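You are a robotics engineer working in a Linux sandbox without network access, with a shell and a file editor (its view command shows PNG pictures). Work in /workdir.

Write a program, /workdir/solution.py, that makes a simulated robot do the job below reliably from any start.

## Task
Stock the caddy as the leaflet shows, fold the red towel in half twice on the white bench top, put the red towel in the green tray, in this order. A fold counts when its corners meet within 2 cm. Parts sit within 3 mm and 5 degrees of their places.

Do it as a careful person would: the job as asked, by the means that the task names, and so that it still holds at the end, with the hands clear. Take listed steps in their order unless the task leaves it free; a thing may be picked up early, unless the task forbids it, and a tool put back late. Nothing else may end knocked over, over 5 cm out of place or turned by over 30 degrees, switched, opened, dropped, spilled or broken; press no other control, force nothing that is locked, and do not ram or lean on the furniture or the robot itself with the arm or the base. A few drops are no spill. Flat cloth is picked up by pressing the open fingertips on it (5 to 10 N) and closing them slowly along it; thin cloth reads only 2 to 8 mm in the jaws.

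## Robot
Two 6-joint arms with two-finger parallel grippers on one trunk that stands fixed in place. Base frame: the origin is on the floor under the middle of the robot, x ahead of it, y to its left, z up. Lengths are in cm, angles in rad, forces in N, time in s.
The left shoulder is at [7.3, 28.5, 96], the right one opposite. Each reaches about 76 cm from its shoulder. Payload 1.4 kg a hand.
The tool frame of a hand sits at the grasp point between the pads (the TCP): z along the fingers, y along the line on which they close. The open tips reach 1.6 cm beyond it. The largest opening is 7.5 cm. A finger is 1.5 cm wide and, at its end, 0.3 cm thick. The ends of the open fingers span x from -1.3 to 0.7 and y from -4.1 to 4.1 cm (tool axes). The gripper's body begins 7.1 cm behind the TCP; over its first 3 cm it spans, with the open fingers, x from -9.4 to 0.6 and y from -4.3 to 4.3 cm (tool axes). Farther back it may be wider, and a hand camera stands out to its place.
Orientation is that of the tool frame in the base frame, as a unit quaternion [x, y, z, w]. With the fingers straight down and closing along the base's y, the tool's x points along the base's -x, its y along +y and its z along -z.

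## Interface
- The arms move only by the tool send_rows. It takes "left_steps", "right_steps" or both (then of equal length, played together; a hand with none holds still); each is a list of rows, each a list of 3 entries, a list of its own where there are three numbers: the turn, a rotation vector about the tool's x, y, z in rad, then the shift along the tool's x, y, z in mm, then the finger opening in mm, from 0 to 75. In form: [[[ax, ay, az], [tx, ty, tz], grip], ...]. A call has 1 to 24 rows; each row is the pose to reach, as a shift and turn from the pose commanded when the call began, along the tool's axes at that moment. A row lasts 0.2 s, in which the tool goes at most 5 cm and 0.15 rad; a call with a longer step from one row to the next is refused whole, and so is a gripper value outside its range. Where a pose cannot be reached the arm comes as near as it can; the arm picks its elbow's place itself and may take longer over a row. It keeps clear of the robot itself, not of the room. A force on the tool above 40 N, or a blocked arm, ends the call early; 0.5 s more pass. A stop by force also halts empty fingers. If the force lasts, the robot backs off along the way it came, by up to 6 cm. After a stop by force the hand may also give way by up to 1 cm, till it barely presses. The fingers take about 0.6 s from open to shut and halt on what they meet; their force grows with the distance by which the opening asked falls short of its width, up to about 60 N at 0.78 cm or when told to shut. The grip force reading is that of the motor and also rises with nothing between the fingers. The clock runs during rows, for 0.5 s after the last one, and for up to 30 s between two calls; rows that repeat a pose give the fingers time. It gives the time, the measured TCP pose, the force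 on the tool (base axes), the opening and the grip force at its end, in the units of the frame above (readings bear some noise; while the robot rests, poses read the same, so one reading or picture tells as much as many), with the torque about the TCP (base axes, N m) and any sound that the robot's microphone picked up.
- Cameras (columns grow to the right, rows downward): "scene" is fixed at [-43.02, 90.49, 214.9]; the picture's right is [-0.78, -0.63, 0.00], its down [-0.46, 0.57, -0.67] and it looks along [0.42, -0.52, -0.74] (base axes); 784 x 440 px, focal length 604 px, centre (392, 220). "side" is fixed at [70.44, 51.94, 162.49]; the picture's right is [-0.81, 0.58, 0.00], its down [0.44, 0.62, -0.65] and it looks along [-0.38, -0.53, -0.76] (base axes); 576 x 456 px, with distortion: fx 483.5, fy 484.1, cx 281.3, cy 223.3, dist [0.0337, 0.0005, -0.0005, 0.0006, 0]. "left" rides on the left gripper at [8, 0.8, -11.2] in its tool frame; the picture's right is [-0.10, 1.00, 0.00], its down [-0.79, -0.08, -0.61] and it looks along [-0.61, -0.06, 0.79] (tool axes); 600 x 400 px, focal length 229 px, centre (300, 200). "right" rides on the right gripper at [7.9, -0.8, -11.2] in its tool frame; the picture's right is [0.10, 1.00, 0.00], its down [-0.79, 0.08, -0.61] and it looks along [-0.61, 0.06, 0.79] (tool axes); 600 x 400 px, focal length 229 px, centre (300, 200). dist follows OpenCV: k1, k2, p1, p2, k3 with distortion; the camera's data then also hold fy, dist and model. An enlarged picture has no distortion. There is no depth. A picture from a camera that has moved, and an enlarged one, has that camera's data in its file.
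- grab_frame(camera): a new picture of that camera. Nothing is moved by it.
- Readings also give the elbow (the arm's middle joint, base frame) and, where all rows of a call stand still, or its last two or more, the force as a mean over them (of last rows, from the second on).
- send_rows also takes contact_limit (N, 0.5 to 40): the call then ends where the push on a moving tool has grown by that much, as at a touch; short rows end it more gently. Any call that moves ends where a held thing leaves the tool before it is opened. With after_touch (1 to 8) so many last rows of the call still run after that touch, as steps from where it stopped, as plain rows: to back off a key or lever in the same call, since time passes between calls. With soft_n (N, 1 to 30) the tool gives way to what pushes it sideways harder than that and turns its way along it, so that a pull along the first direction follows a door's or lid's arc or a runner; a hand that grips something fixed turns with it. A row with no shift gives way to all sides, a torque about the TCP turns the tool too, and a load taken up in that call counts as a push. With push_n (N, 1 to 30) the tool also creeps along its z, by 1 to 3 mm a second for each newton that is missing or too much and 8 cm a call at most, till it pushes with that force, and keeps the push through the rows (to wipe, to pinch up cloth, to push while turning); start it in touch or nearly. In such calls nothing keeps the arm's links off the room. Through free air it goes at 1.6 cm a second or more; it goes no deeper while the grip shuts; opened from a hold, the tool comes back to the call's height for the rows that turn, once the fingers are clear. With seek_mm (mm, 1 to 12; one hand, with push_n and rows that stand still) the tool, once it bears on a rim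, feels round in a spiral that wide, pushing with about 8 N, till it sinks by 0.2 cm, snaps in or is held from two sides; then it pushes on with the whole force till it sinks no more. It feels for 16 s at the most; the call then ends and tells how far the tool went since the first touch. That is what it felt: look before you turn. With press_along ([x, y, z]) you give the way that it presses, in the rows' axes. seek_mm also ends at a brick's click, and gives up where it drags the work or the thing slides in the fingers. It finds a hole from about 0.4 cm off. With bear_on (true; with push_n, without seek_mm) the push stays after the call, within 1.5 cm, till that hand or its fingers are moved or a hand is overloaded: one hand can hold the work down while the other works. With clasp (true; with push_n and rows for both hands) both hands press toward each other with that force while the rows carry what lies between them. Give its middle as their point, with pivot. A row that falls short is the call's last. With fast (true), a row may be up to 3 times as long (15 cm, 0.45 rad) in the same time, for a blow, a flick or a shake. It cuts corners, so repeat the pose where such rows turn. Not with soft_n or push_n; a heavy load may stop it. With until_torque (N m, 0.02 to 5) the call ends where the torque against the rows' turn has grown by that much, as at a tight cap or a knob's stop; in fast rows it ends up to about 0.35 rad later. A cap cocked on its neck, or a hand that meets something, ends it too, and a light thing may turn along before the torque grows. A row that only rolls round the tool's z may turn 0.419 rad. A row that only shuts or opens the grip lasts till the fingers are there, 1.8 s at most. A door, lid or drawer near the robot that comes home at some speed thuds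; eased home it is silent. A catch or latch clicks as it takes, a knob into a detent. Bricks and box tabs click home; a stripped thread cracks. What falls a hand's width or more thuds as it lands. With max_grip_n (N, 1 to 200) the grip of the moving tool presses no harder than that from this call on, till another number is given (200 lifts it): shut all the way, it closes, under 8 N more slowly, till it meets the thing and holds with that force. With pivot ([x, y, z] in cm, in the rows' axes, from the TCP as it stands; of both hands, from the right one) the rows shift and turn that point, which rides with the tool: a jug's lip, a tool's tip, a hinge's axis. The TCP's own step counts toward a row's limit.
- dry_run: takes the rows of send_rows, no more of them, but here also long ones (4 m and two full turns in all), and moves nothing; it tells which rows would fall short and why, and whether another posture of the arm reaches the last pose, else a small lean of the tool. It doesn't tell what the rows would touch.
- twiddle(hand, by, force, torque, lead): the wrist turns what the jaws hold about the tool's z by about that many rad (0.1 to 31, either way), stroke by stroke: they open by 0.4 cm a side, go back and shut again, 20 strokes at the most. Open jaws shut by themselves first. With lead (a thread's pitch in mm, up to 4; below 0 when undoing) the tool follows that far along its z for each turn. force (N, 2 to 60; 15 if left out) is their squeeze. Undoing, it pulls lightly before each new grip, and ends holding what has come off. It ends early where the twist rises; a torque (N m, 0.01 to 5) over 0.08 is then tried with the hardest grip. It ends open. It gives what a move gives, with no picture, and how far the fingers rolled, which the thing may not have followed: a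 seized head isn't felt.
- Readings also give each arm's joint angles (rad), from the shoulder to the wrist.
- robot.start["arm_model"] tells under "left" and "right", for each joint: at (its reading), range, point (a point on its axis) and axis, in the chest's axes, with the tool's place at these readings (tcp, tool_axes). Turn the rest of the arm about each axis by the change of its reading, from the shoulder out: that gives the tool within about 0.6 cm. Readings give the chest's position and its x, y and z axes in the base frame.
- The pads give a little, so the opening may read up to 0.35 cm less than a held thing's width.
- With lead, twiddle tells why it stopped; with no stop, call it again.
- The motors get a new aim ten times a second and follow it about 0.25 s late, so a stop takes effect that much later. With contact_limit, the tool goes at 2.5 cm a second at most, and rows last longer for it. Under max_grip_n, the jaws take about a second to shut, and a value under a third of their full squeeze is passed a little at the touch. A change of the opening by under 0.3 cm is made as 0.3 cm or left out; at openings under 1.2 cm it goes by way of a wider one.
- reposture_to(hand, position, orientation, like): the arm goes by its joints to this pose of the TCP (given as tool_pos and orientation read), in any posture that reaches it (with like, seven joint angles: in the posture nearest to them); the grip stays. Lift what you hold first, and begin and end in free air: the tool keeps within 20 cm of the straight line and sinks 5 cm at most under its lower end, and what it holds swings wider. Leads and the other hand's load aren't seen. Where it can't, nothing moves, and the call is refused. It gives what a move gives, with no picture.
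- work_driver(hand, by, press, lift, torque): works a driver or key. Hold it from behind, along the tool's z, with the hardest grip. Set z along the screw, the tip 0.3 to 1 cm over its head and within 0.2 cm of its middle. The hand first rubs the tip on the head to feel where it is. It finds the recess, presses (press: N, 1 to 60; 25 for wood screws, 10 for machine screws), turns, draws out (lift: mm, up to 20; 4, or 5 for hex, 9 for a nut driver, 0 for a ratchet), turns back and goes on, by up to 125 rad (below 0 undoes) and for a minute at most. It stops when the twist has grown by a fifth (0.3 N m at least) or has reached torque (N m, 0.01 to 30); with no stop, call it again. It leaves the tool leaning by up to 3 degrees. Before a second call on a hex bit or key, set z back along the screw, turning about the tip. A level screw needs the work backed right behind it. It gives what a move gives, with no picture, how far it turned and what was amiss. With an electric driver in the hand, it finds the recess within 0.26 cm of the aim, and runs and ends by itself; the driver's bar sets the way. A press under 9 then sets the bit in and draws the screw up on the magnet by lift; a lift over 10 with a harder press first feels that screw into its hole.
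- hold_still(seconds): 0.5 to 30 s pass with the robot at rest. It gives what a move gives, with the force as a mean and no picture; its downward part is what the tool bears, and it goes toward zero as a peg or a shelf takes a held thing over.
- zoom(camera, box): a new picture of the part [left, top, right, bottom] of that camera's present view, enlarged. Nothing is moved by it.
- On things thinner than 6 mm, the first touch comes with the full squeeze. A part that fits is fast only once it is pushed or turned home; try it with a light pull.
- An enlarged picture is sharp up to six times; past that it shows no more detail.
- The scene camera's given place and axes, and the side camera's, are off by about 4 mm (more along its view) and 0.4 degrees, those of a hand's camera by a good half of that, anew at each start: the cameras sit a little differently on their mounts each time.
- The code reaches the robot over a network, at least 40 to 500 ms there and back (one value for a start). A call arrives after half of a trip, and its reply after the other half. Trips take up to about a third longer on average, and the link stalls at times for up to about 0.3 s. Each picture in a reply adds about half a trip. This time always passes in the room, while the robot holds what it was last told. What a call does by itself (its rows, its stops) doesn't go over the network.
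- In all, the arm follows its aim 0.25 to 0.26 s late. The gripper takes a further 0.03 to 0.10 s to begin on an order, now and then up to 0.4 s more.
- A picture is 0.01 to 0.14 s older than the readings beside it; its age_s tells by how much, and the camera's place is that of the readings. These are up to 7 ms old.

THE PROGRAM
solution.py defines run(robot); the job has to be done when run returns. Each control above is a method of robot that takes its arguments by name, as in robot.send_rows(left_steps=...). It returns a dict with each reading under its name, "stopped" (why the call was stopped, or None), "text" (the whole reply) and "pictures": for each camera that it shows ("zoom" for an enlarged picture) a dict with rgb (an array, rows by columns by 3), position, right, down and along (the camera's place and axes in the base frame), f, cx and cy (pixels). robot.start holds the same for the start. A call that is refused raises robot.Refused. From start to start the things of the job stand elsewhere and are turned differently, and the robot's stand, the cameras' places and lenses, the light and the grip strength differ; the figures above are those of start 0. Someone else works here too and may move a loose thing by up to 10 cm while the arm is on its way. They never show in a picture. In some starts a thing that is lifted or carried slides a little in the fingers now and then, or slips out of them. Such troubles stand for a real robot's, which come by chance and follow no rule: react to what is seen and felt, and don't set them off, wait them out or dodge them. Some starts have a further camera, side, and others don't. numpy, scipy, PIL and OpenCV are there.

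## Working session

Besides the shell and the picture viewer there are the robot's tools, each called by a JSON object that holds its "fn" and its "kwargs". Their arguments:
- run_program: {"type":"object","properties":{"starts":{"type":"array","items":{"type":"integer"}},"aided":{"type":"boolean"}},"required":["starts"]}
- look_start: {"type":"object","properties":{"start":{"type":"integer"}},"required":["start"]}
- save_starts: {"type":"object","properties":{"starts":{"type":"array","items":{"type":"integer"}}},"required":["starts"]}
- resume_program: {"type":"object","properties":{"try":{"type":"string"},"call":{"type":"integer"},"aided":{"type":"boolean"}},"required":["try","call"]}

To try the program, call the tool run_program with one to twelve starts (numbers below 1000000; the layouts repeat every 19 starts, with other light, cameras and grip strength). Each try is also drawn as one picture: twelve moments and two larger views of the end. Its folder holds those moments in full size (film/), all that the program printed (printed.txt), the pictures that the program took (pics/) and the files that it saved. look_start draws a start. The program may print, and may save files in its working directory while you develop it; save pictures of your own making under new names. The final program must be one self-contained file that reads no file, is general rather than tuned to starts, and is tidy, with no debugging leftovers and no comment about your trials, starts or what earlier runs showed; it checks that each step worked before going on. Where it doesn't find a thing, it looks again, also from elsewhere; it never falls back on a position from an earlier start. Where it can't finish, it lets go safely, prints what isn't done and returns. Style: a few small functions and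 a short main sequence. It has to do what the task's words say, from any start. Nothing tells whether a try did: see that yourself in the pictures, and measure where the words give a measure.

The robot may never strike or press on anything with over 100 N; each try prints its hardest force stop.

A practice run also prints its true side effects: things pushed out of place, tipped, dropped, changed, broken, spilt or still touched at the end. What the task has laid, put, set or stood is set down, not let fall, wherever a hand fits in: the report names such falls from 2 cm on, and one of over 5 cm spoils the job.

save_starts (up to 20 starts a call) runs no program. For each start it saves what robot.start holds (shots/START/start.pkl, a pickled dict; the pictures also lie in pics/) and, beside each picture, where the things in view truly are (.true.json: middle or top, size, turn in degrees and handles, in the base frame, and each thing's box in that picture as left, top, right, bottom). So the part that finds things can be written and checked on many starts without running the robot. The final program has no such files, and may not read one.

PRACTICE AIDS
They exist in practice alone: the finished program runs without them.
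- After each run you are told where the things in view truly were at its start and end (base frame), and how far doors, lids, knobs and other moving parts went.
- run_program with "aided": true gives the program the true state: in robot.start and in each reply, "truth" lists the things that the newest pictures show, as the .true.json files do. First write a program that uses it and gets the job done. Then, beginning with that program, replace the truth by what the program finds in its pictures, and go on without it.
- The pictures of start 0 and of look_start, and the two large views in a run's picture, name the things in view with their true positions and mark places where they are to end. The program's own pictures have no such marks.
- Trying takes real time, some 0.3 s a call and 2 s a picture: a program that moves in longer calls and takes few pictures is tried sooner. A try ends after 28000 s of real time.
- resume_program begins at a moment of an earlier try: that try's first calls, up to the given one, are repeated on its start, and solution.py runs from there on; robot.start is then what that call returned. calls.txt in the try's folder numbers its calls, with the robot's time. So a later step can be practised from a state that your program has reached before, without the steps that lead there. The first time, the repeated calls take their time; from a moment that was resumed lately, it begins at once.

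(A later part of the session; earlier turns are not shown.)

```bash
cd /workdir; cat src/g_stock.py src/i_cloth.py dev/xlog.py dev/tab.py dev/wr.py
```

```text
# ---------------------------------------------------------------- stocking the caddy

def stands_near(view, name, T, span):
    """The pose of a thing if it stands within a span of this one, else None."""
    axis = np.arange(-span, span + 0.1, 0.4)
    fits = fit_standing(view, name, T), search_item([view], name, T[:2, 3] + grid(axis, axis).reshape(-1, 2))
    found, score = max(fits, key=lambda fit: fit[1])
    return found if score > 0.5 else None


def holds(rig, name):
    return abs(rig.width("right") - thickness(name)) < 0.5


def take(rig, name, things):
    """Grip a thing where it stands. Returns its pose in the tool's frame, or None if it was not there."""
    grasp = plan_grasp(rig, name, things)
    above = within_reach("right", shifted(grasp, UP * (height(name) - GRIP_HEIGHT[name] + 3.5)))
    rig.opening["right"] = thickness(name) + 1.8
    if travel(rig, {"right": within_reach("right", raised(above, TRAVEL))}) or rig.move({"right": [above]}):
        return None
    found = stands_near(rig.look("right", hull(name, things[name], 2.5)), name, things[name], 1.6)
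    if found is None:
        return None
    turn = 0 if name in STACKS else (heading(found[:, 0]) - heading(things[name][:, 0]) + 90) % 180 - 90
    grasp = shifted(turned(grasp, UP * np.radians(turn), things[name][:3, 3]), (found - things[name])[:3, 3])
    things[name] = found
    for up in (height(name) - GRIP_HEIGHT[name] + 2.2, 1.0, 0.0):
        if rig.move({"right": [within_reach("right", shifted(grasp, UP * up))]}, 8):
            return None
    rig.grip(["right"], [0], max_grip_n=40)
    if not holds(rig, name):
        rig.grip(["right"], [thickness(name) + 1.8])
        return None
    held = inv(rig.at("right")) @ found
    across = apply(held, UP * GRIP_HEIGHT[name])[1]
    return shifted(held, (0, -across, 0))


def see_held(rig, view, name, held):
    """The held thing's pose in the tool's frame, which may have slid or swung in the fingers; None if not seen."""
    T, prior = rig.at("right"), np.diag(np.square([0.015, 0.1, 0.015, 0.5, 0.2, 0.5]))
    best = 0.0, None
    for swing, slide in grid([0, -0.12, 0.12, -0.26, 0.26, -0.42, 0.42], [0, 0.9, 1.8]).reshape(-1, 2):
        guess = pose(turn=(0, swing, 0)) @ held @ pose(-UP * slide)
        x, _, share = fit_outline(view, item_outline(name, guess), T, prior, 0.45)
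        best = max(best, (share, pose(x[3:], x[:3]) @ guess), key=lambda option: option[0])
        if share > 0.62:
            break
    return best[1] if best[0] > 0.35 else None


def sight(rig, name, held, filled):
    """Look past the held thing at the caddy. Returns the thing's pose in the tool's frame, or None if the caddy is gone."""
    near = apply(seat(rig, name, 0), grid([-6, 6], [-6, 6], [0]).reshape(-1, 3))
    view = rig.look("right", np.r_[hull(name, rig.at("right") @ held, 0.5), near])
    free = view.free.copy()
    view.hide(hull(name, rig.at("right") @ held, 0.3))
    hide_stock(rig, view, filled)
    if rig.learn(view, nudge=0.1) < 0.5:
        return None
    view.free = free
    seen = see_held(rig, view, name, held)
    return held if seen is None else seen


def over_pocket(rig, name, held, aim, z):
    """The tool pose, turned about as the aim is, that has the held thing's foot at a height over its pocket's rim."""
    at = seat(rig, name, z)
    step = 1 if name in STACKS else 180
    options = [at @ pose(turn=UP * np.radians(turn)) @ inv(held) for turn in range(0, 360, step)]
    T = max(options, key=lambda T: np.trace(T[:3, :3].T @ aim[:3, :3]))
    return within_reach("right", T, pivot=at[:3, 3])


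def foot(rig, name, held):
    return apply(inv(seat(rig, name, 0)) @ rig.at("right") @ held, (0, 0, 0))


def lower_in(rig, name, held, aim, aside):
    """Lower the held thing by steps, each making up for the miss of the one before. Tells whether it went in."""
    for z in (1.5, 0.9, 0.4, -0.3, -0.7, -0.9):
        if rig.move({"right": [shifted(over_pocket(rig, name, held, aim, z), aside)]}, 5):
            return False
        if foot(rig, name, held)[2] < -0.7:
            break
    left = foot(rig, name, held)[2] + POCKET_DEPTH
    if left > POCKET_DEPTH - 0.5:
        return False
    rig.send({"right": [rig.read("right"), shifted(rig.read("right"), -UP * (left + 0.1))]})
    return foot(rig, name, held)[2] < 0.9 - POCKET_DEPTH


def approach(rig, name, held, aim, filled):
    """Bring the held thing close over its pocket. Returns its pose in the tool's frame, or None if the caddy is gone."""
    if norm(foot(rig, name, held)[:2]) > 2:
        pocket = seat(rig, name, 0)[:3, 3]
        turn = np.clip(heading(-aim[:, 0]) - bearing("right", pocket), -35, 35)
        travel(rig, {"right": viewpoint("right", pocket - [3, 0, 0], turn, 18, TRAVEL + 2)})
        held = sight(rig, name, held, filled) if holds(rig, name) else held
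        if held is None or not holds(rig, name):
            return held
        travel(rig, {"right": within_reach("right", raised(over_pocket(rig, name, held, aim, 0), TRAVEL))})
    rig.move({"right": [over_pocket(rig, name, held, aim, 2.8)]}, 10)
    rig.move({"right": [over_pocket(rig, name, held, aim, 2.1)]}, 5)
    return sight(rig, name, held, filled)


def put_in(rig, name, held, things, filled):
    """Carry the held thing to its pocket and set it in. Tells whether it went in."""
    others = {other: T for other, T in things.items() if other != name}
    for aside in [(0, 0), (0, 0), (-0.15, 0), (0.15, 0), (0, 0.15), (0, -0.15), (-0.3, 0), (0.3, 0)]:
        _, aim = best_pose(rig, name, seat(rig, name), inv(held), thickness(name) + 0.8, others, 5)
        if aim is None or not holds(rig, name):
            return False
        seen = approach(rig, name, held, aim, filled)
        if seen is None:
            refind_caddy(rig, things, filled)
            continue
        held = seen
        if holds(rig, name) and lower_in(rig, name, held, aim, standing((0, 0), heading(-aim[:, 0]))[:3, :2] @ aside):
            rig.grip(["right"], [thickness(name) + 1.0] * 2)
            return True
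        rig.move({"right": [within_reach("right", shifted(rig.at("right"), UP * 4))]}, 8)
    return False


def refind_caddy(rig, things, filled):
    travel(rig, {"right": parked("right")})
    find_caddy(rig, filled)
    for turn in (30, -20):
        travel(rig, {"right": viewpoint("right", rig.caddy()[:3, 3], turn, 20, 101)})
        learn_from_caddy(rig, "right", filled)
    things.update({name: seat(rig, name) for name in filled})


def is_seated(rig, name):
    """Rise from a pocket and see, from there or from beside it, whether its thing stands in it."""
    T, prior = seat(rig, name), np.diag(np.square([0.05, 0.05, 0.02, 0.3, 0.3, 0.5]))
    rise(rig, ["right"])
    for turn in (None, 30, -30):
        if turn:
            travel(rig, {"right": viewpoint("right", T[:3, 3], turn, 20, TRAVEL + 2)})
        x, _, share = fit_outline(rig.look("right", hull(name, T, 2.0)), item_outline(name), T, prior, 0.5)
        if share > 0.35 and norm(x[3:]) < 1.0 and norm(x[:2]) < 0.12:
            return True
    return False


def stock_caddy(rig):
    things, filled = survey(rig, list(POCKETS)), []
    for name in POCKETS:
        for _ in range(4):
            held = take(rig, name, things) if name in things else None
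            if held is not None and put_in(rig, name, held, things, filled) and is_seated(rig, name):
                break
            if holds(rig, name):
                raise Failed(f"the {name} thing does not go into its pocket")
            rig.opening["right"] = 7.5
            things = {**survey(rig, [other for other in POCKETS if other not in filled]),
                      **{other: things[other] for other in filled}}
        else:
            raise Failed(f"the {name} thing is not in its pocket")
        things[name] = seat(rig, name)
        filled.append(name)


# ---------------------------------------------------------------- handling cloth

def jaws(hand, xy, lift, yaw, lean=0.0, most=60):
    """The tool pose with the fingertips over a place, as upright as reach and the robot's body allow; None if there is none."""
    tip = np.array([*xy[:2], BENCH + lift])
    for tilt in sorted(range(-16, most + 1, 2), key=lambda tilt: abs(tilt - 4)):
        T = tool((0, 0, 0), yaw, tilt, lean)
        T = shifted(T, tip + UP * 0.6 * abs(np.sin(np.radians(tilt))) - apply(T, (0, 0, 1.6)))
        if reachable(hand, T) and min(gap(apply(T, hand_points(hand, 4)), *box).min() for box in (PLATE, POST[hand])) > 2.5:
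            return T
    return None


def fingertips(hand, xy, lift, yaw, lean=0.0):
    """The same, with the yaw giving way toward the arm's own direction where it must."""
    toward = (bearing(hand, xy) - yaw + 180) % 360 - 180
    for share in np.arange(0, 1.01, 0.1):
        T = jaws(hand, xy, lift, yaw + share * toward, lean * (1 - share), 70 if abs(toward) * (1 - share) < 35 else 40)
        if T is not None:
            return T
    raise Failed(f"{np.round(xy)} is out of the {hand} hand's reach")


def tips(rig, hand):
    return apply(rig.at(hand), (0, 0, 1.6))


def hover(rig, spots, opening, lift=6):
    """Bring each hand's open fingers over its spot, given as a place and a yaw."""
    for hand in spots:
        rig.opening[hand] = opening
    if any(norm(tips(rig, hand)[:2] - xy) > 6 for hand, (xy, _) in spots.items()):
        travel(rig, {hand: fingertips(hand, xy, 19, yaw) for hand, (xy, yaw) in spots.items()})
    rig.move({hand: [fingertips(hand, xy, lift, yaw)] for hand, (xy, yaw) in spots.items()}, 15)


def pinch(rig, spots, opening, depth=1.8):
    """Press the fingertips on the cloth, close them along it and lift a little. Tells whether each hand holds some."""
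    for lift in (2.0, -depth):
        rig.move({hand: [fingertips(hand, xy, lift, yaw)] for hand, (xy, yaw) in spots.items()}, 7)
    if rig.grip(spots, [*np.arange(opening - 0.5, 0.9, -0.5), 0], max_grip_n=200):
        rig.move({hand: [shifted(rig.at(hand), -UP * depth)] for hand in spots}, 10)
        rig.grip(spots, [0])
    rig.move({hand: [shifted(rig.at(hand), UP * (depth + 2.5))] for hand in spots}, 7)
    return all(rig.width(hand) > 0.13 for hand in spots)


def let_go(rig, hands, opening=3.0, back=(0, 0)):
    rig.grip(hands, list(np.linspace(0, opening, 4)[1:]))
    rig.move({hand: [within_reach(hand, shifted(rig.at(hand), [*back, 4]))] for hand in hands}, 6)
    rise(rig, hands)


# ---- development only
import pickle, time, os, traceback
np.set_printoptions(precision=2, suppress=True, linewidth=200)
_Rig = Rig
class Rig(_Rig):
    def __init__(s, robot):
        _Rig.__init__(s, robot); s.n = 0; s.tag = ''; s.t0 = time.time(); s.truth = robot.start.get('truth', []); s.extra = {}
    def view(s, camera, picture):
        v = _Rig.view(s, camera, picture)
        p = dict(picture); p['rgb'] = None
        with open('views.pkl', 'ab') as f:
            pickle.dump(dict(n=s.n, tag=s.tag, cam=camera, pic=p, png=cv2.imencode('.png', picture['rgb'])[1], T=v.T, white=v.white, errors=s.errors.copy(), doubt=s.doubt.copy(), mounts=s.mounts,
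                             now={k: x for k, x in s.now.items() if k not in ('pictures', 'arm_model')}, truth=s.now.get('truth'), extra=dict(s.extra), at={h: s.at(h) for h in SIDE}), f)
        s.n += 1
        return v
    def send(s, paths, openings=None, **o):
        r = _Rig.send(s, paths, openings, **o)
        if r: s.say('STOP', r[:110])
        for l in s.now['text'].split('\n'):
            if 'out of reach' in l or 'sound' in l or 'heard' in l: s.say('NOTE', l[:5], l[-110:], s.tag)
        if getattr(s,'trace',None): s.traced.append(s.trace())
        return r
    def say(s, *a):
        with open('log.txt','a') as f: print(f"[{s.now['t']:.0f} {time.time()-s.t0:.0f} p{s.n}]", *a, file=f)

TAB={0: {'key': [18.6, -63.1, 27.3, -1.2], 'B': [56.6, -3.0], 'items': {'horn': [(30.0), (-32.8), -91], 'lotion': [(25.6), (-50.3), -70], 'spray': [(26.9), (-41.4), 83], 'teal': [(27.7), (-61.5), 25], 'grey': [(34.0), (-41.8), -172], 'pink': [(46.4), (-61.5), 135], 'green': [(42.3), (-55.6), -11], 'blue': [(32.7), (-23.3), 120], 'yellow': [(28.1), (-11.9), 60]}}, 1: {'key': [27.3, -28.6, 27.4, 3.6], 'B': [56.6, 12.0], 'items': {'horn': [(31.9), (-45.5), 51], 'lotion': [(21.0), (-13.1), 132], 'spray': [(34.0), (-18.1), 9], 'teal': [(27.1), (-26.3), -124], 'grey': [(41.7), (-40.7), -91], 'pink': [(33.5), (-11.1), -7], 'green': [(28.3), (-39.0), -82], 'blue': [(27.7), (-13.0), 26], 'yellow': [(35.7), (-31.1), -2]}}, 2: {'key': [22.9, -49.6, 26.9, 5.2], 'B': [71.6, 12.0], 'items': {'horn': [(48.0), (-41.0), 88], 'lotion': [(49.1), (-34.8), -12], 'spray': [(47.1), (-13.6), 175], 'teal': [(39.2), (-48.1), 17], 'grey': [(39.2), (-31.9), 84], 'pink': [(62.1), (-49.0), -8], 'green': [(55.6), (-39.8), 12], 'blue': [(45.9), (-5.2), -127], 'yellow': [(49.4), (-23.3), 102]}}, 3: {'key':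 [18.4, -53.0, 27.2, -1.2], 'B': [61.6, 2.0], 'items': {'horn': [(55.0), (-50.5), 172], 'lotion': [(29.5), (-40.5), 24], 'spray': [(45.0), (-17.4), -109], 'teal': [(36.3), (-56.0), 77], 'grey': [(47.0), (-56.2), 116], 'pink': [(32.8), (-22.7), 156], 'green': [(37.0), (-50.9), -92], 'blue': [(39.1), (-26.4), 19], 'yellow': [(38.3), (-15.5), -67]}}, 4: {'key': [30.6, -32.9, 27.3, -2.3], 'B': [61.6, 2.0], 'items': {'horn': [(37.5), (-29.0), 48], 'lotion': [(36.4), (-40.8), 5], 'spray': [(29.6), (-12.5), -106], 'teal': [(28.7), (-48.3), 0], 'grey': [(37.2), (-52.1), 45], 'pink': [(29.3), (-36.3), 68], 'green': [(34.3), (-62.0), -73], 'blue': [(34.5), (-21.0), -96], 'yellow': [(30.7), (-29.6), 125]}}, 5: {'key': [31.2, -24.2, 26.6, 5.8], 'B': [61.6, 7.0], 'items': {'horn': [(38.7), (-37.9), -74], 'lotion': [(38.5), (-25.9), 95], 'spray': [(44.7), (-14.1), 159], 'teal': [(30.8), (-43.3), 126], 'grey': [(35.2), (-52.4), -131], 'pink': [(49.6), (-49.6), -18], 'green': [(33.3), (-15.6), 16], 'blue': [(27.7), (-24.2), 117], 'yellow': [(32.7), (-25.5), 169]}}, 6: {'key': [31.9, -27.9, 27.1, 4.3], 'B': [56.6, 7.0], 'items': {'horn': [(52.7), (-9.4), -138], 'lotion': [(33.6), (-32.4), -38], 'spray': [(33.2), (-19.5), -14], 'teal': [(36.1), (-45.8), -72], 'grey': [(24.0), (-39.0), -68], 'pink': [(24.5), (-21.3), 156], 'green': [(50.5), (-49.9), 159], 'blue': [(27.6), (-53.3), 44], 'yellow': [(37.5), (-13.0), -108]}}, 7: {'key': [31.6, -23.7, 26.8, 5.2], 'B': [56.6, 7.0], 'items': {'horn': [(27.5), (-32.1), 8], 'lotion': [(25.0), (-56.0), -102], 'spray': [(32.9), (-12.7), 144], 'teal': [(43.5), (-47.1), -90], 'grey': [(29.0), (-45.0), 0], 'pink': [(38.2), (-56.7), 26], 'green': [(42.7), (-10.5), 98], 'blue': [(32.9), (-36.7), 84], 'yellow': [(34.0), (-31.5), 18]}}, 8: {'key': [32.8, -42.1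, 27.2, -1.1], 'B': [61.6, 2.0], 'items': {'horn': [(29.0), (-46.8), -79], 'lotion': [(36.5), (-45.5), 136], 'spray': [(38.5), (-36.2), -6], 'teal': [(36.0), (-61.1), -173], 'grey': [(56.2), (-54.5), -70], 'pink': [(38.1), (-23.6), -40], 'green': [(29.3), (-53.4), 101], 'blue': [(30.0), (-27.1), -144], 'yellow': [(31.9), (-14.2), -4]}}, 9: {'key': [18.9, -52.4, 27.3, 0.5], 'B': [66.6, 7.0], 'items': {'horn': [(38.7), (-54.1), 17], 'lotion': [(44.3), (-31.6), 8], 'spray': [(50.0), (-12.8), -105], 'teal': [(41.9), (-38.0), -102], 'grey': [(31.9), (-51.6), -177], 'pink': [(36.2), (-12.0), 4], 'green': [(34.7), (-39.4), -173], 'blue': [(35.2), (-21.0), -15], 'yellow': [(44.3), (-44.9), 107]}}, 10: {'key': [31.1, -24.3, 27.4, 0.4], 'B': [61.6, 2.0], 'items': {'horn': [(28.8), (-60.0), 118], 'lotion': [(52.1), (-59.4), 71], 'spray': [(50.1), (-20.1), 112], 'teal': [(38.3), (-58.1), -145], 'grey': [(40.2), (-19.9), -88], 'pink': [(39.7), (-37.2), -13], 'green': [(30.4), (-12.8), 93], 'blue': [(37.6), (-25.9), -116], 'yellow': [(29.7), (-37.1), -48]}}, 11: {'key': [29.1, -26.6, 27.2, -1.7], 'B': [61.6, 2.0], 'items': {'horn': [(51.3), (-61.4), -146], 'lotion': [(44.9), (-54.1), -5], 'spray': [(38.9), (-37.5), 25], 'teal': [(30.8), (-56.2), 113], 'grey': [(31.0), (-40.0), 177], 'pink': [(31.1), (-29.6), 145], 'green': [(37.1), (-17.5), -15], 'blue': [(35.8), (-45.1), 71], 'yellow': [(33.7), (-10.9), 102]}}, 12: {'key': [31.2, -24.1, 27.2, 2.9], 'B': [66.6, 7.0], 'items': {'horn': [(42.2), (-22.7), -50], 'lotion': [(35.0), (-12.1), 73], 'spray': [(42.6), (-30.6), -67], 'teal': [(45.6), (-51.7), 90], 'grey': [(40.3), (-58.3), 72], 'pink': [(35.9), (-35.8), 61], 'green': [(35.3), (-28.2), 158], 'blue': [(50.8), (-46.2), -93], 'yellow': [(37.1), (-48.0), -41]}}, 13: {'key': [33.3, -30.7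, 27.2, 2.8], 'B': [56.6, 7.0], 'items': {'horn': [(28.4), (-21.9), 170], 'lotion': [(40.6), (-50.0), -158], 'spray': [(23.3), (-49.1), -165], 'teal': [(32.1), (-54.2), -48], 'grey': [(33.5), (-30.5), -22], 'pink': [(34.5), (-19.9), -81], 'green': [(34.4), (-43.9), -80], 'blue': [(49.9), (-11.2), -121], 'yellow': [(33.0), (-13.4), -16]}}, 14: {'key': [25.7, -59.0, 27.3, 1.6], 'B': [66.6, 7.0], 'items': {'horn': [(43.3), (-12.6), -76], 'lotion': [(63.1), (-47.1), -62], 'spray': [(32.6), (-24.3), -74], 'teal': [(37.0), (-44.2), -137], 'grey': [(43.4), (-34.7), 33], 'pink': [(39.0), (-52.4), -111], 'green': [(43.8), (-57.8), -73], 'blue': [(36.6), (-15.2), -129], 'yellow': [(38.9), (-26.7), 27]}}, 15: {'key': [27.7, -36.6, 27.2, -1.4], 'B': [66.6, -3.0], 'items': {'horn': [(57.0), (-63.2), 73], 'lotion': [(35.2), (-32.7), 76], 'spray': [(35.6), (-14.5), -118], 'teal': [(36.3), (-60.8), 124], 'grey': [(36.0), (-50.8), -126], 'pink': [(39.8), (-26.4), 168], 'green': [(45.7), (-47.6), -2], 'blue': [(54.3), (-21.0), 175], 'yellow': [(38.8), (-39.4), -130]}}, 16: {'key': [20.7, -51.6, 27.1, 1.4], 'B': [56.6, 7.0], 'items': {'horn': [(51.3), (-45.5), 90], 'lotion': [(32.7), (-38.0), -81], 'spray': [(26.2), (-16.4), -179], 'teal': [(27.7), (-54.2), -154], 'grey': [(43.6), (-16.1), -86], 'pink': [(27.1), (-33.9), -90], 'green': [(35.8), (-52.7), -21], 'blue': [(41.2), (-47.2), -76], 'yellow': [(33.7), (-16.4), 103]}}, 17: {'key': [35.0, -35.4, 27.4, 0.7], 'B': [61.6, 2.0], 'items': {'horn': [(35.2), (-17.7), -84], 'lotion': [(38.5), (-33.1), 144], 'spray': [(29.7), (-41.1), 156], 'teal': [(31.2), (-61.4), 34], 'grey': [(38.1), (-50.7), -80], 'pink': [(31.3), (-31.1), 103], 'green': [(38.9), (-59.4), 39], 'blue': [(41.7), (-17.2), 22], 'yellow': [(29.2), (-18.4), -101]}}, 18: {'key':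 [27.8, -33.7, 27.4, -0.7], 'B': [51.6, 7.0], 'items': {'horn': [(35.5), (-13.9), 126], 'lotion': [(28.3), (-29.0), 47], 'spray': [(19.9), (-27.5), -169], 'teal': [(21.9), (-47.6), 77], 'grey': [(39.0), (-49.3), -44], 'pink': [(25.2), (-20.4), -154], 'green': [(23.0), (-56.3), 30], 'blue': [(28.0), (-41.5), 125], 'yellow': [(21.7), (-15.3), 113]}}}
def layout(robot):
    k=np.array(robot.start['right_tool_pos'][:2]+robot.start['left_tool_pos'][:2])
    return min(TAB,key=lambda s:norm(k-TAB[s]['key']))

KIND={'horn':'signal horn','lotion':'sun lotion bottle','spray':'sting spray can','teal':'lesson wax block','grey':'lesson wax block'}
def true_rel(rig,name):
    "true centre of the nearest such item, relative to its seat's centre, in the true caddy frame"
    tr=rig.now.get('truth') or [];c=[t for t in tr if t['name']=='lesson caddy' and 'centre' in t]
    if c: rig.tc=standing(c[0]['centre'],c[0]['yaw']+90,77)
    c=[t for t in tr if t['name']==KIND.get(name,'face zinc stick')]
    if not c or not hasattr(rig,'tc'): return None
    f=lambda t:apply(inv(rig.tc),t['centre'])-[*POCKETS[name][:2],height(name)/2]
    t=min(c,key=lambda t:norm(f(t)[:2]));return f(t),t['tilt']
def wrap(fn,before=None,after=None):
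    f=globals()[fn]
    def g(*a,**k):
        if before: before(*a,**k)
        r=f(*a,**k)
        if after: after(r,*a,**k)
        return r
    globals()[fn]=g
def _tag(t):
    def b(rig,name=None,*a,**k): rig.tag=t;rig.extra['name']=name if isinstance(name,str) else None
    return b
wrap('survey',_tag('survey'),lambda r,rig,names:rig.say('survey',{k:v[:2,3].round(1).tolist() for k,v in r.items()}))
def _tk(rig,name,things): rig.tag='take';rig.extra=dict(name=name,things=dict(things))
wrap('take',_tk,lambda r,rig,name,things:rig.say('take',name,r is not None,rig.width('right'),rig.now['right_gripper_force'],'moved',(things[name]-rig.extra['things'][name])[:2,3],'tilt',round(np.degrees(np.arcsin(-rig.at('right')[2,0])))))
def _sb(rig,name,held,filled): rig.tag='sight';rig.extra.update(name=name,item=held,filled=list(filled))
def _sa(r,rig,name,held,filled):
    if r is None: return rig.say('  sight NO CADDY')
    I=inv(seat(rig,name,0))@rig.at('right')@r;t=true_rel(rig,name)
    rig.say('  sight','NOITEM' if r is held else '','foot',foot(rig,name,r),'dheld',(r-held)[:3,3],round(angle_between(r,held),1),'err',t and apply(I,UP*height(name)/2)-UP*height(name)/2-t[0],'tilt',round(np.degrees(np.arccos(min(I[2,2],1))),1),t and t[1])
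wrap('sight',_sb,_sa)
def _lb(rig,name,held,aim,aside): rig.trace=lambda:foot(rig,name,held);rig.traced=[]
def _la(r,rig,name,held,aim,aside): rig.trace=None;rig.say('  lower',r,' '.join(str(v) for v in rig.traced[-5:]),len(rig.traced),'true',true_rel(rig,name))
wrap('lower_in',_lb,_la)
wrap('is_seated',_tag('seated'),lambda r,rig,name:rig.say('  seated',r,true_rel(rig,name)))
wrap('refind_caddy',lambda rig,*a:rig.say('REFIND'))
```

```bash
cd /workdir; cat dev/e5.py dev/mock.py dev/vw.py dev/lib.py
```

```text
def corners(rig):
    t=[t for t in rig.now['truth'] if t['name']=='red towel']
    if t: rig.tw=t[0]
    return apply(rig.off,rig.tw['own_corners'])
def report(rig,tag,cams=()):
    C=corners(rig);rig.tag=tag;rig.extra=dict(off=rig.off)
    for c in cams:
        if c in rig.lenses: rig.look(c,None if c in SIDE and rig.width(c)<7.2 else grid([C[:,0].min()-12,C[:,0].max()+14],[C[:,1].min()-12,C[:,1].max()+14],[74,max(80,tips(rig,'left')[2] if rig.width('left')<2.5 else 0)]).reshape(-1,3))
    C=corners(rig);rig.say(tag,'w',rig.width('left'),rig.width('right'),' | '.join(' '.join('%.1f'%v for v in c) for c in C),rig.tw['lies_open'],rig.tw['top_z'],'tips',*[tips(rig,h).round(1) for h in SIDE if rig.width(h)<2.5])
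    return C
def overview(rig,tag,m=None):
    C=corners(rig);m=np.array([(C[:,0].min()+C[:,0].max())/2-6,C[:,1].mean(),74]) if m is None else np.r_[m,74]
    for h in SIDE: rig.opening[h]=7.5
    travel(rig,{'left':viewpoint('left',m,-.5*bearing('left',m),12,103),'right':getattr(rig,'obs',parked('right'))});return report(rig,tag,('left','side')+(('right',) if hasattr(rig,'obs') else ()))
def lay_path(L,lam,drag=1.):
    return [(L+2+5*drag,L+3,0),(L+1+3*drag,L-1,0),(L-3,L-5,.3*lam),(L*.42,L*.36,.7*lam),(2.5,3.2,lam),(0,1.6,lam)]
def x_towel(rig,s,var):
    B=apply(rig.off,[*TAB[s]['B'],74]);yc=B[1]-1;xf=max(B[0]-33.5,25.5);x0=max(B[0]-33,27)
    Y={'left':-45,'right':45}
    def both(x,z,w,lean=0): return {h:fingertips(h,(x,yc+SIDE[h]*w/2),z,Y[h],SIDE[h]*lean) for h in SIDE}
    def run_(L,speed=11): return rig.move({h:[l[h] for l in L] for h in SIDE},speed)
    C=overview(rig,'start');m=np.array(apply(rig.off,rig.tw['centre']))
    u=unit((C[0]-C[3])[:2]);v=np.array([u[1],-u[0]])
    for h,k,ins,op in (('left',0,var['in0'],3.6),('right',3,1.6,4.0)):
        C=corners(rig);d=unit((m-C[k])[:2]);xy=C[k][:2]+ins*d;sp={h:(xy,np.clip(heading(d),-50,50))}
        hover(rig,sp,op);report(rig,'over '+h,(h,))
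        pinch(rig,sp,op);report(rig,'pinched '+h)
        if h=='left': rig.move({h:[fingertips(h,xy+u*max(2,22-norm(C[0]-C[3])),3,heading(v),-20)]},8)
    def spread():
        run_([both(x0+6,16,min(33,norm(tips(rig,'left')-tips(rig,'right'))+8)),both(x0+8,31,33)])
        for k in range(7):
            a=norm(tips(rig,'left')-tips(rig,'right'));run_([both(x0+8,31,a+1.4)],5);b=norm(tips(rig,'left')-tips(rig,'right'))
            if b-a<.7 or b>38.2: break
        w=b-.5;run_([both(x0+8,31,b-1.2)],5);report(rig,'hang1',('side',))
        run_([both(xf+31,30,w)]);run_([both(xf+27,25,w),both(xf+15,13,w),both(xf+5,3.5,w),both(xf+1.8,1.2,w)]);report(rig,'laid1')
        run_([both(xf+1.3,.5,w)],5);let_go(rig,SIDE,3,(-1.5,0));return overview(rig,'flat1')
    C=spread()
    def repinch(C,iu):
        near=C[[0,3]];G={}
        for k,h in enumerate(SIDE):
            u=unit((near[1-k]-near[k])[:2]);v=np.array([-u[1],u[0]])*SIDE[h];G[h]=(near[k][:2]+iu*(u+v),heading(u+v))
        hover(rig,G,var['op1']);report(rig,'over2',SIDE);pinch(rig,G,var['op1']);report(rig,'lift2')
    if var['f1']=='M':
        if rig.tw['lies_open']<.97: repinch(C,1.1);C=spread()
        E={'left':(C[0]+C[1])[:2]/2,'right':(C[2]+C[3])[:2]/2};u=unit(E['left']-E['right'])
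        G={h:(E[h]-SIDE[h]*u*1.6,heading(-SIDE[h]*u)) for h in SIDE};w=norm(E['left']-E['right'])-3.2;Y={'left':-90,'right':90}
        hover(rig,G,4.5);pinch(rig,G,4.5);report(rig,'lift2',SIDE)
        xm=(E['left'][0]+E['right'][0])/2;run_([both(xm,8,w),both(xm,17,w)],8);report(rig,'hang2',('side','left','right'))
        run_([both(xf+7+d,z,w,l) for d,z,l in lay_path(13,30)],9);report(rig,'fold1 held',('side',))
        let_go(rig,SIDE,4.5,(-4,0))
    else:
        iu=var['iu'];repinch(C,iu);w=40.4-2*iu-.4;xs=max(x0-3,24)
        run_([both(x0+6,12,w),both(x0+4,31.5,w),both(xs,29.5,w)]);report(rig,'hang2',('side',))
        run_([both(xs+2,24.5,w),both(xs+var['drag'],21,w),both(xs+var['drag']+11,11,w)]);C=report(rig,'half',('side','left','right'))
        def over(d,z):
            C=corners(rig);low=C[[1,2]];u=unit((low[0]-low[1])[:2]);v=np.array([u[1],-u[0]])
            return {h:fingertips(h,low.mean(0)[:2]+SIDE[h]*w/2*u+v*d,z,Y[h]) for h in SIDE}
        run_([over(11,10.5),over(7,7)],8);report(rig,'near',('left','right'))
        run_([over(3,3.5),over(iu-.4,1.8)],6);report(rig,'above');run_([over(iu-.4,.8)],5);report(rig,'fold1 held')
        let_go(rig,SIDE,3,(-1,0))
    C=overview(rig,'fold1');rig.say('F1',(C[0]-C[1]).round(1),(C[3]-C[2]).round(1))
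    L=C[:2].mean(0)[:2];R=C[2:].mean(0)[:2];u=unit(L-R);v=np.array([u[1],-u[0]])*(-1 if var['f1']=='M' else 1)
    p=(L+R)/2+var['al']*v;yaw=heading(u)-90;sp={'left':(p,yaw)};op=var['op2']
    rig.obs=viewpoint('right',np.r_[p+[0,8],80],0,48,96);travel(rig,{'right':rig.obs})
    hover(rig,sp,op);report(rig,'over3',('left',));pinch(rig,sp,op);report(rig,'lift3',('left','right'))
    rig.move({'left':[fingertips('left',p,10,yaw),fingertips('left',p,22,yaw)]},8);report(rig,'hang3',('right','side','left'))
    a=ray(var['dir']);E=np.array([x0+8,B[1]+14]) if var['dir']<135 else np.array([x0+6,B[1]+10]);sg=1 if var['dir']<135 else -1;yaw=var['dir']-90*sg
    P=[fingertips('left',E+0-a*d,z,yaw,-sg*l) for d,z,l in lay_path(17,30)]
    rig.move({'left':P[:1]},12);report(rig,'hang4',('right',));rig.move({'left':P[1:]},8);report(rig,'fold2 held',('right','side'))
    if var['t']!='keep':
        let_go(rig,['left'],5,a*5);C=overview(rig,'fold2',E-a*8-[4,0]);rig.say('F2',(C-C.mean(0)).round(1).tolist())
        lam,op=var['t'],7.0;yaw=var['dir']-90;K=E+a*((C.mean(0)[:2]-E)@a+18.3)
        if jaws('left',K,3,yaw,-lam,20) is None: yaw+=180;lam=-lam;rig.say('flip')
        def face(depth,z,w):
            c=np.r_[-a*np.cos(np.radians(lam)),abs(np.sin(np.radians(lam)))];t=np.r_[K-a*depth,z]+c*(w/2+.3)
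            return fingertips('left',t[:2],t[2],yaw,-lam)
        rig.opening['left']=op;travel(rig,{'left':face(-3,14,op)});rig.move({'left':[face(-3,2,op)]},10);rig.move({'left':[face(-2.5,-.5,op)]},5);report(rig,'over4',('right',))
        d=1.5 if abs(lam)>45 else .5 if abs(lam)>25 else -.5
        rig.move({'left':[face(d,-.5,op)]},4);report(rig,'under4',('right','left'))
        W=[6.3,5.6,4.9,4.2,3.5,2.8,2.1,1.4];T0=rig.read('left');F0=face(d,0,op)
        rig.send({'left':[T0]+[shifted(T0,(face(d+.25*(op-w),0,w)-F0)[:3,3]) for w in W+[1.4]]},W+[0]);report(rig,'pinch4',('right','left'))
        p=tips(rig,'left')[:2];rig.move({'left':[fingertips('left',p-a*d_,z,yaw,-lam*f) for d_,z,f in ((1,5,.8),(7,13,.4),(13,24,0))]},8)
    else:
        p=tips(rig,'left')[:2];rig.move({'left':[fingertips('left',p-a*d_,z,yaw,-sg*30*f) for d_,z,f in ((1,5,.8),(7,13,.4),(13,24,0))]},8)
    report(rig,'lift4',('right','side'))
    tr=B[:2]+[-17,36];E=tr+[-7,0];a=ray(180);y2=90 if -45<(yaw+180)%360-180 else -90;sg=np.sign(y2)
    P=[fingertips('left',E-a*d,z+.4,y2,-sg*l) for d,z,l in [(19.5,23,0)]+lay_path(17,28,.2)[1:]]
    rig.move({'left':[fingertips('left',(tips(rig,'left')[:2]+tr)/2,24,(yaw+y2)/2 if abs(yaw-y2)<180 else y2)]+P[:1]},12);report(rig,'hang5',('side',))
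    rig.move({'left':P[1:]},8);report(rig,'tray held',('side',))
    let_go(rig,['left'],4.5,a*2);C=overview(rig,'end',tr-[3,0]);rig.say('END',(C-C.mean(0)).round(1).tolist(),'tray',tr)
ST=[18,2,0,15,9,12,14,7,3,5,6,8]
def VAR(s):
    i=ST.index(s%19)
    return dict(in0=[1.0,1.3][i%2],f1='HHM'[i%3],iu=[1.3,1.0][i//3%2],op1=[4.5,3.6][i//3%2],drag=[9,12][i//6],op2=[5.5,7][i//2%2],al=[7,5.5][i//4%2],dir=180 if i in(1,4,8) else 95,t=[55,35,'keep',55,12,68][i%6])
def run(robot):
    rig=Rig(robot);s=layout(robot)
    try:
        rig.tag='find';find_caddy(rig);rig.tag='cal';calibrate(rig)
        rig.off=rig.caddy()@inv(standing(np.add(TAB[s]['B'],[-8.5,-37.5]),0,77));rig.say('layout',s,VAR(s),rig.off[:2,3])
        try: stock_caddy(rig);rig.say('STOCKED')
        except Failed as e: rig.say('FAILED',e);travel(rig,{'right':tool((20,-70,98),-70,10)});rig.grip(['right'],[7.5])
        travel(rig,{'right':parked('right')});x_towel(rig,s,VAR(s))
    except Exception: rig.say(traceback.format_exc())
import sys,os,pickle,json,numpy as np
from scipy.spatial.transform import Rotation
from util import load,truth
G={};exec(compile(open('/workdir/solution.py').read(),'solution.py','exec'),G)
pose,inv,SIDE=G['pose'],np.linalg.inv,G['SIDE']
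class Mock:
    class Refused(Exception): pass
    def __init__(s,k):
        s.start=load(k);s.start['truth']=truth(k,'side')+truth(k);s.r={a:b for a,b in s.start.items() if a!='pictures'};s.t=0
        s.T={h:pose(s.r[h+'_tool_pos'],Rotation.from_quat(s.r[h+'_orientation']).as_matrix()) for h in SIDE}
        s.m={h:inv(s.T[h])@G['camera_pose'](s.start['pictures'][h]) for h in SIDE}
    def send_rows(s,**k):
        for h in SIDE:
            if h+'_steps' in k:
                R=k[h+'_steps'];assert 1<=len(R)<=24;p=s.T[h];A=p
                for rv,t,g in R:
                    T=A@pose(np.array(t)/10,rv);d=G['twist'](inv(p)@T);p=T
                    assert np.linalg.norm(d[:3])<=.15 and np.linalg.norm(d[3:])<=5 and 0<=g<=75,(d,g)
                    q=G['joints'](h,T)
                    if not((q>G['JOINT_LOW']-[0,.08,.2,.05,.1,.08]).all() and (q<G['JOINT_HIGH']+[0,.05,.2,.05,.1,.08]).all()): print('  !!limit',h,T[:3,3].round(1),q.round(2))
                s.T[h]=T;s.r[h+'_tool_pos']=T[:3,3].tolist();s.r[h+'_orientation']=Rotation.from_matrix(T[:3,:3]).as_quat().tolist();s.r[h+'_width']=g/10;n=len(R)
        s.t+=.5+.2*n;s.r.update(t=s.t,stopped=None,text='');return dict(s.r)
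    def pic(s,c):
        p=dict(s.start['pictures'][c])
        if c in SIDE: T=s.T[c]@s.m[c];p.update(position=T[:3,3],right=T[:3,0],down=T[:3,1],along=T[:3,2])
        return p
    def dry_run(s,**k): return dict(text='')
    def grab_frame(s,camera): return dict(pictures={camera:s.pic(camera)})
    def zoom(s,camera,box):
        h,w=s.start['pictures'][camera]['rgb'].shape[:2];assert 0<=box[0]<box[2]<=w and 0<=box[1]<box[3]<=h,box
        return dict(pictures={'zoom':s.pic(camera)})
import lib
def fake(k):
    it=lib.true_items(k)
    G['survey']=lambda rig,names:{n:it[n] for n in names}
    G['stands_near']=lambda view,name,T,span:T
    G['sight']=lambda rig,name,held,filled:held
    G['is_seated']=lambda rig,name:G['rise'](rig,['right']) or True
    G['holds']=lambda rig,name:rig.opening['right']==0
    c0=G.setdefault('c0',G['corners']);B=lib.bench_of(k);x0=max(B[0]-33,27);y=B[1]
    def corners(rig):
        C=c0(rig);t=rig.tag;var=G['VAR'](k);rig.tw['lies_open']=.99
        if t in('flat1','over2','lift2'): return np.array([(x0,y+20,74),(x0+28,y+20,74),(x0+28,y-20,74),(x0,y-20,74)])
        x=x0+(17 if var['f1']=='M' else 5)
        if t in('half','near','above','fold1 held','fold1','over3'): return np.array([(x,y+20,74),(x,y+20,74),(x,y-20,74),(x,y-20,74)])
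        if t in('fold2 held','fold2','over4','end'): return np.array([(x0+2,y-4,74) if var['dir']<135 else (x0+23,y+3,74)]*4)
        return C
    G['corners']=corners;G['stock_caddy']=G['stock_caddy'] if len(sys.argv)>2 else lambda rig:None
    G['calibrate']=lambda rig:None
    G['find_caddy']=lambda rig:rig.reset('caddy',[*(lib.bench_of(k)[:2]+[-8.5,-37.5]),0])
os.makedirs('/tmp/mock',exist_ok=True);os.chdir('/tmp/mock')
for k in eval(sys.argv[1]):
    print('=====',k);fake(k);G['run'](Mock(k));os.system('rm -f views.pkl; grep -v "^.[0-9 p]*. [a-z0-9 ]* w \\|F1\\|F2\\|END" log.txt|cut -c1-200; rm -f log.txt')
from lib import *
import sys
def views(run):
    out=[]
    with open(glob.glob(f'/workdir/runs/{run}')[0]+'/views.pkl','rb') as f:
        while True:
            try: out.append(pickle.load(f))
            except EOFError: return out
def img(e): return cv2.imdecode(e['png'],1)
def mkview(e):
    v=View(e['cam'],dict(e['pic'],rgb=img(e)),e['T'],e['white'])
    if e['cam'] in SIDE: v.hide_hand(inv(e['mounts'][e['cam']]),e['now'][e['cam']+'_width'])
    return v
def tile(i,label,H=300):
    h,w=i.shape[:2]
    if w>1.5*h: i=i[:,(w-int(1.5*h))//2:][:,:int(1.5*h)]
    i=cv2.resize(i,(int(i.shape[1]*H/h),H),interpolation=cv2.INTER_AREA).copy();cv2.putText(i,label,(5,16),0,.5,(255,255,0),1);return i
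if __name__=='__main__':
    ims=[]
    for run in sys.argv[1].split(','):
        for e in views(run):
            n,tag,cam=e['n'],e['tag'],e['cam'];name=e['extra'].get('name')
            if eval(sys.argv[2]): ims.append(tile(img(e),f"{run.split('t')[-1]}:{n} {cam} {tag}",int(sys.argv[4]) if len(sys.argv)>4 else 260))
    sheet(ims,int(sys.argv[3]) if len(sys.argv)>3 else 4,'/workdir/v/a.png');print(len(ims))
import glob
from util import load,truth,sheet,pic,pickle,Image,json
for _f in sorted(glob.glob('/workdir/src/[a-y]_*.py')): exec(compile(open(_f).read(),_f,'exec'))
np.set_printoptions(precision=2,suppress=True,linewidth=170)
def camT(c): return pose(c['position'],Rotation.from_matrix(np.stack([c['right'],c['down'],c['along']],1)).as_matrix())
def bench_of(s): return np.array([t for t in truth(s) if t['name']=='white bench top'][0]['top'])
def draw(view,outline,T,k=1,im=None,col=(0,255,0)):
    if im is None: im=cv2.resize(view.rgb.astype(np.uint8),None,fx=k,fy=k,interpolation=cv2.INTER_CUBIC)
    for c,P,N in outline(apply(inv(T),view.T[:3,3])):
        for p in view.project(apply(T,P[:,0])): cv2.circle(im,tuple(np.clip(np.rint((p*k-.5)*8),-1e6,1e6).astype(int)),6,col if c else (255,255,255),-1,cv2.LINE_AA,3)
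    return im
ORDER=['horn','lotion','spray','teal','grey','pink','green','blue','yellow']
def true_items(s):
    """true start places by colour name (union over the cameras' lists)"""
    best=max((truth(s,c) for c in ('scene','side','right','left')),key=lambda T:sum(t['name'].split()[-1] in('horn','bottle','can','block','stick') for t in T))
    T=[t for t in best if t['name'].split()[-1] in('horn','bottle','can','block','stick')]
    assert len(T)==9,s
    return {n:standing(t['centre'],t['yaw']+90) for n,t in zip(ORDER,T)}
def rd(r,h): return pose(r[h+'_tool_pos'],Rotation.from_quat(r[h+'_orientation']).as_matrix())
class FakeRobot:
    def __init__(s,start): s.start=start
def bounds(name,T,m=0): return hull(name,T,m,-m)
```

```bash
cd /workdir/dev; python3 vw.py 007_start2,007_start0 "tag in ('start','flat1','fold1','fold2','end') and cam=='left'" 5 240; grep -h "F1\|F2\|END\|layout" ../runs/007_start*/log.txt | cut -c1-170
```

```text
10
[35 66 p12] layout 0 {'in0': 1.0, 'f1': 'M', 'iu': 1.3, 'op1': 4.5, 'drag': 9, 'op2': 7, 'al': 7, 'dir': 95, 't': 'keep'} [0.93 0.15]
[497 995 p82] F1 [-0.5 -0.1 -0.4] [-1.1 -0.3  0. ]
[542 1171 p98] END [[-0.4, 1.0, -0.0], [-1.0, 1.3, -0.7], [0.0, 1.2, 0.5], [1.3, -3.5, 0.2]] tray [40.53 33.24]
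[30 53 p11] layout 12 {'in0': 1.3, 'f1': 'M', 'iu': 1.0, 'op1': 3.6, 'drag': 9, 'op2': 5.5, 'al': 5.5, 'dir': 95, 't': 68} [-0.46 -0.07]
[288 699 p49] F1 [-1.3 -0.1 -0.9] [-0.7 -0.1 -0.3]
[322 797 p61] F2 [[0.9, 0.1, 0.1], [1.8, 1.7, -0.0], [0.4, -0.8, -0.0], [-3.2, -0.9, 0.1]]
[358 841 p73] END [[0.9, 0.1, 0.1], [1.8, 1.7, -0.0], [0.4, -0.8, -0.0], [-3.2, -0.9, 0.1]] tray [49.11 43.23]
[31 64 p11] layout 14 {'in0': 1.0, 'f1': 'H', 'iu': 1.3, 'op1': 4.5, 'drag': 12, 'op2': 7, 'al': 5.5, 'dir': 95, 't': 55} [-0.29  0.17]
[287 626 p60] F1 [0.5 0.5 2.4] [2.2 0.6 0.8]
[311 664 p72] F2 [[-0.5, 19.5, 1.0], [-1.0, 19.0, -1.4], [-0.4, -19.6, -0.2], [1.8, -19.0, 0.6]]
[354 732 p84] END [[-0.5, 19.5, 1.0], [-1.0, 19.0, -1.4], [-0.4, -19.6, -0.2], [1.8, -19.0, 0.6]] tray [49.34 42.9 ]
[30 55 p11] layout 15 {'in0': 1.3, 'f1': 'H', 'iu': 1.0, 'op1': 3.6, 'drag': 9, 'op2': 7, 'al': 7, 'dir': 95, 't': 55} [0.09 0.38]
[289 728 p72] F1 [2.  0.2 1.3] [-0.6  1.   1.8]
[324 768 p84] F2 [[0.3, 20.1, 0.5], [-1.7, 19.9, -0.8], [1.0, -20.5, -0.8], [0.4, -19.5, 1.0]]
[358 823 p96] END [[1.2, 16.5, 0.7], [0.3, 18.6, -0.6], [-0.5, -18.0, -0.9], [-1.1, -17.0, 0.9]] tray [49.7  33.64]
[38 74 p12] layout 18 {'in0': 1.0, 'f1': 'H', 'iu': 1.3, 'op1': 4.5, 'drag': 9, 'op2': 5.5, 'al': 7, 'dir': 95, 't': 55} [ 0.26 -0.05]
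[498 812 p69] F1 [-24.6  -6.4   0.3] [-14.1  -0.5   0. ]
[547 950 p81] F2 [[-1.3, -0.5, -1.0], [-1.4, 0.1, 3.0], [9.4, 1.2, -1.0], [-6.8, -0.9, -1.0]]
[588 1017 p93] END [[-1.3, -0.4, -1.0], [-1.4, 0.1, 2.9], [9.4, 1.2, -1.0], [-6.8, -0.8, -1.0]] tray [34.86 42.94]
[35 64 p11] layout 2 {'in0': 1.3, 'f1': 'H', 'iu': 1.3, 'op1': 4.5, 'drag': 9, 'op2': 5.5, 'al': 7, 'dir': 180, 't': 35} [-0.17 -0.05]
[518 910 p73] F1 [-0.8 -1.3  2.9] [-0.3  1.7  0.7]
[568 1030 p85] F2 [[0.0, 1.4, 0.1], [1.5, 0.6, -0.1], [1.8, -1.7, -0.1], [-3.4, -0.2, -0.1]]
[609 1152 p97] END [[1.7, 1.0, 0.6], [3.5, 1.0, -0.2], [3.0, -0.2, -0.2], [-8.3, -1.8, -0.1]] tray [54.46 47.82]
[30 61 p11] layout 3 {'in0': 1.0, 'f1': 'M', 'iu': 1.3, 'op1': 4.5, 'drag': 12, 'op2': 5.5, 'al': 7, 'dir': 180, 't': 'keep'} [-0.26 -0.07]
[372 709 p66] F1 [-0.7  0.2 -1.1] [-0.9 -0.1 -0.3]
[420 880 p82] END [[1.2, 1.3, 1.2], [0.7, 1.0, 1.4], [-3.2, -2.9, -1.3], [1.2, 0.7, -1.2]] tray [44.34 38.01]
[28 57 p11] layout 5 {'in0': 1.3, 'f1': 'H', 'iu': 1.0, 'op1': 3.6, 'drag': 12, 'op2': 5.5, 'al': 7, 'dir': 95, 't': 55} [-0.77  0.09]
[406 776 p73] F1 [-0.8 -1.4  1.5] [-0.7  1.4  0.6]
[446 911 p85] F2 [[-0.6, 1.9, -0.3], [0.6, 2.0, -0.7], [1.0, 0.8, -0.8], [-0.9, -4.7, 1.8]]
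[479 948 p97] END [[-0.6, 1.9, -0.3], [0.6, 2.0, -0.7], [1.0, 0.8, -0.8], [-0.9, -4.7, 1.8]] tray [43.85 42.91]
[31 54 p11] layout 6 {'in0': 1.0, 'f1': 'H', 'iu': 1.0, 'op1': 3.6, 'drag': 12, 'op2': 7, 'al': 7, 'dir': 95, 't': 12} [0.16 0.01]
[307 644 p79] F1 [-0.4 -1.6  2. ] [0.4 0.1 1. ]
[348 760 p91] F2 [[-0.7, 3.8, -0.3], [1.3, -1.3, -0.3], [-0.6, -1.4, -0.3], [-0.1, -1.0, 1.1]]
[387 960 p103] END [[-4.4, -2.1, -0.5], [0.8, -0.1, -0.5], [2.0, 0.3, -0.3], [1.7, 2.0, 1.4]] tray [39.78 42.84]
[36 64 p11] layout 7 {'in0': 1.3, 'f1': 'H', 'iu': 1.3, 'op1': 4.5, 'drag': 12, 'op2': 7, 'al': 5.5, 'dir': 95, 't': 35} [ 0.32 -0.03]
[517 922 p69] F1 [-0.2 -0.7  1.3] [0.  0.5 0.5]
[565 994 p81] F2 [[-0.2, 20.4, 0.5], [0.1, 20.9, -0.5], [0.1, -21.0, -0.2], [0.1, -20.4, 0.3]]
[612 1148 p93] END [[-5.3, 7.1, 0.5], [-4.7, 6.5, -0.2], [5.0, -7.1, -0.4], [5.0, -6.5, 0.1]] tray [39.94 42.81]
[33 56 p11] layout 8 {'in0': 1.3, 'f1': 'M', 'iu': 1.0, 'op1': 3.6, 'drag': 12, 'op2': 7, 'al': 7, 'dir': 95, 't': 68} [-0.75 -0.11]
[539 1041 p88] F1 [-18.9  -1.1  -0.3] [-5.9  6.9  0. ]
[578 1095 p100] F2 [[-11.8, 6.7, 0.1], [7.1, 7.8, 0.4], [5.3, -10.7, -0.2], [-0.6, -3.8, -0.2]]
[615 1147 p112] END [[-11.8, 6.7, 0.1], [7.1, 7.8, 0.4], [5.3, -10.7, -0.2], [-0.6, -3.8, -0.2]] tray [43.86 37.66]
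[30 55 p11] layout 9 {'in0': 1.0, 'f1': 'H', 'iu': 1.0, 'op1': 3.6, 'drag': 9, 'op2': 5.5, 'al': 5.5, 'dir': 180, 't': 12} [ 0.21 -0.22]
[420 810 p68] F1 [ 0.  -1.2  2.4] [-0.3  0.8  0.6]
[467 969 p80] F2 [[0.5, 3.4, -0.4], [-0.3, -1.0, -0.4], [0.1, -1.8, 0.0], [-0.2, -0.6, 0.6]]
[506 1117 p92] END [[1.4, 12.6, 1.0], [3.9, -12.0, -0.5], [-8.1, -7.3, -0.2], [2.9, 6.8, -0.2]] tray [49.8  42.85]
```

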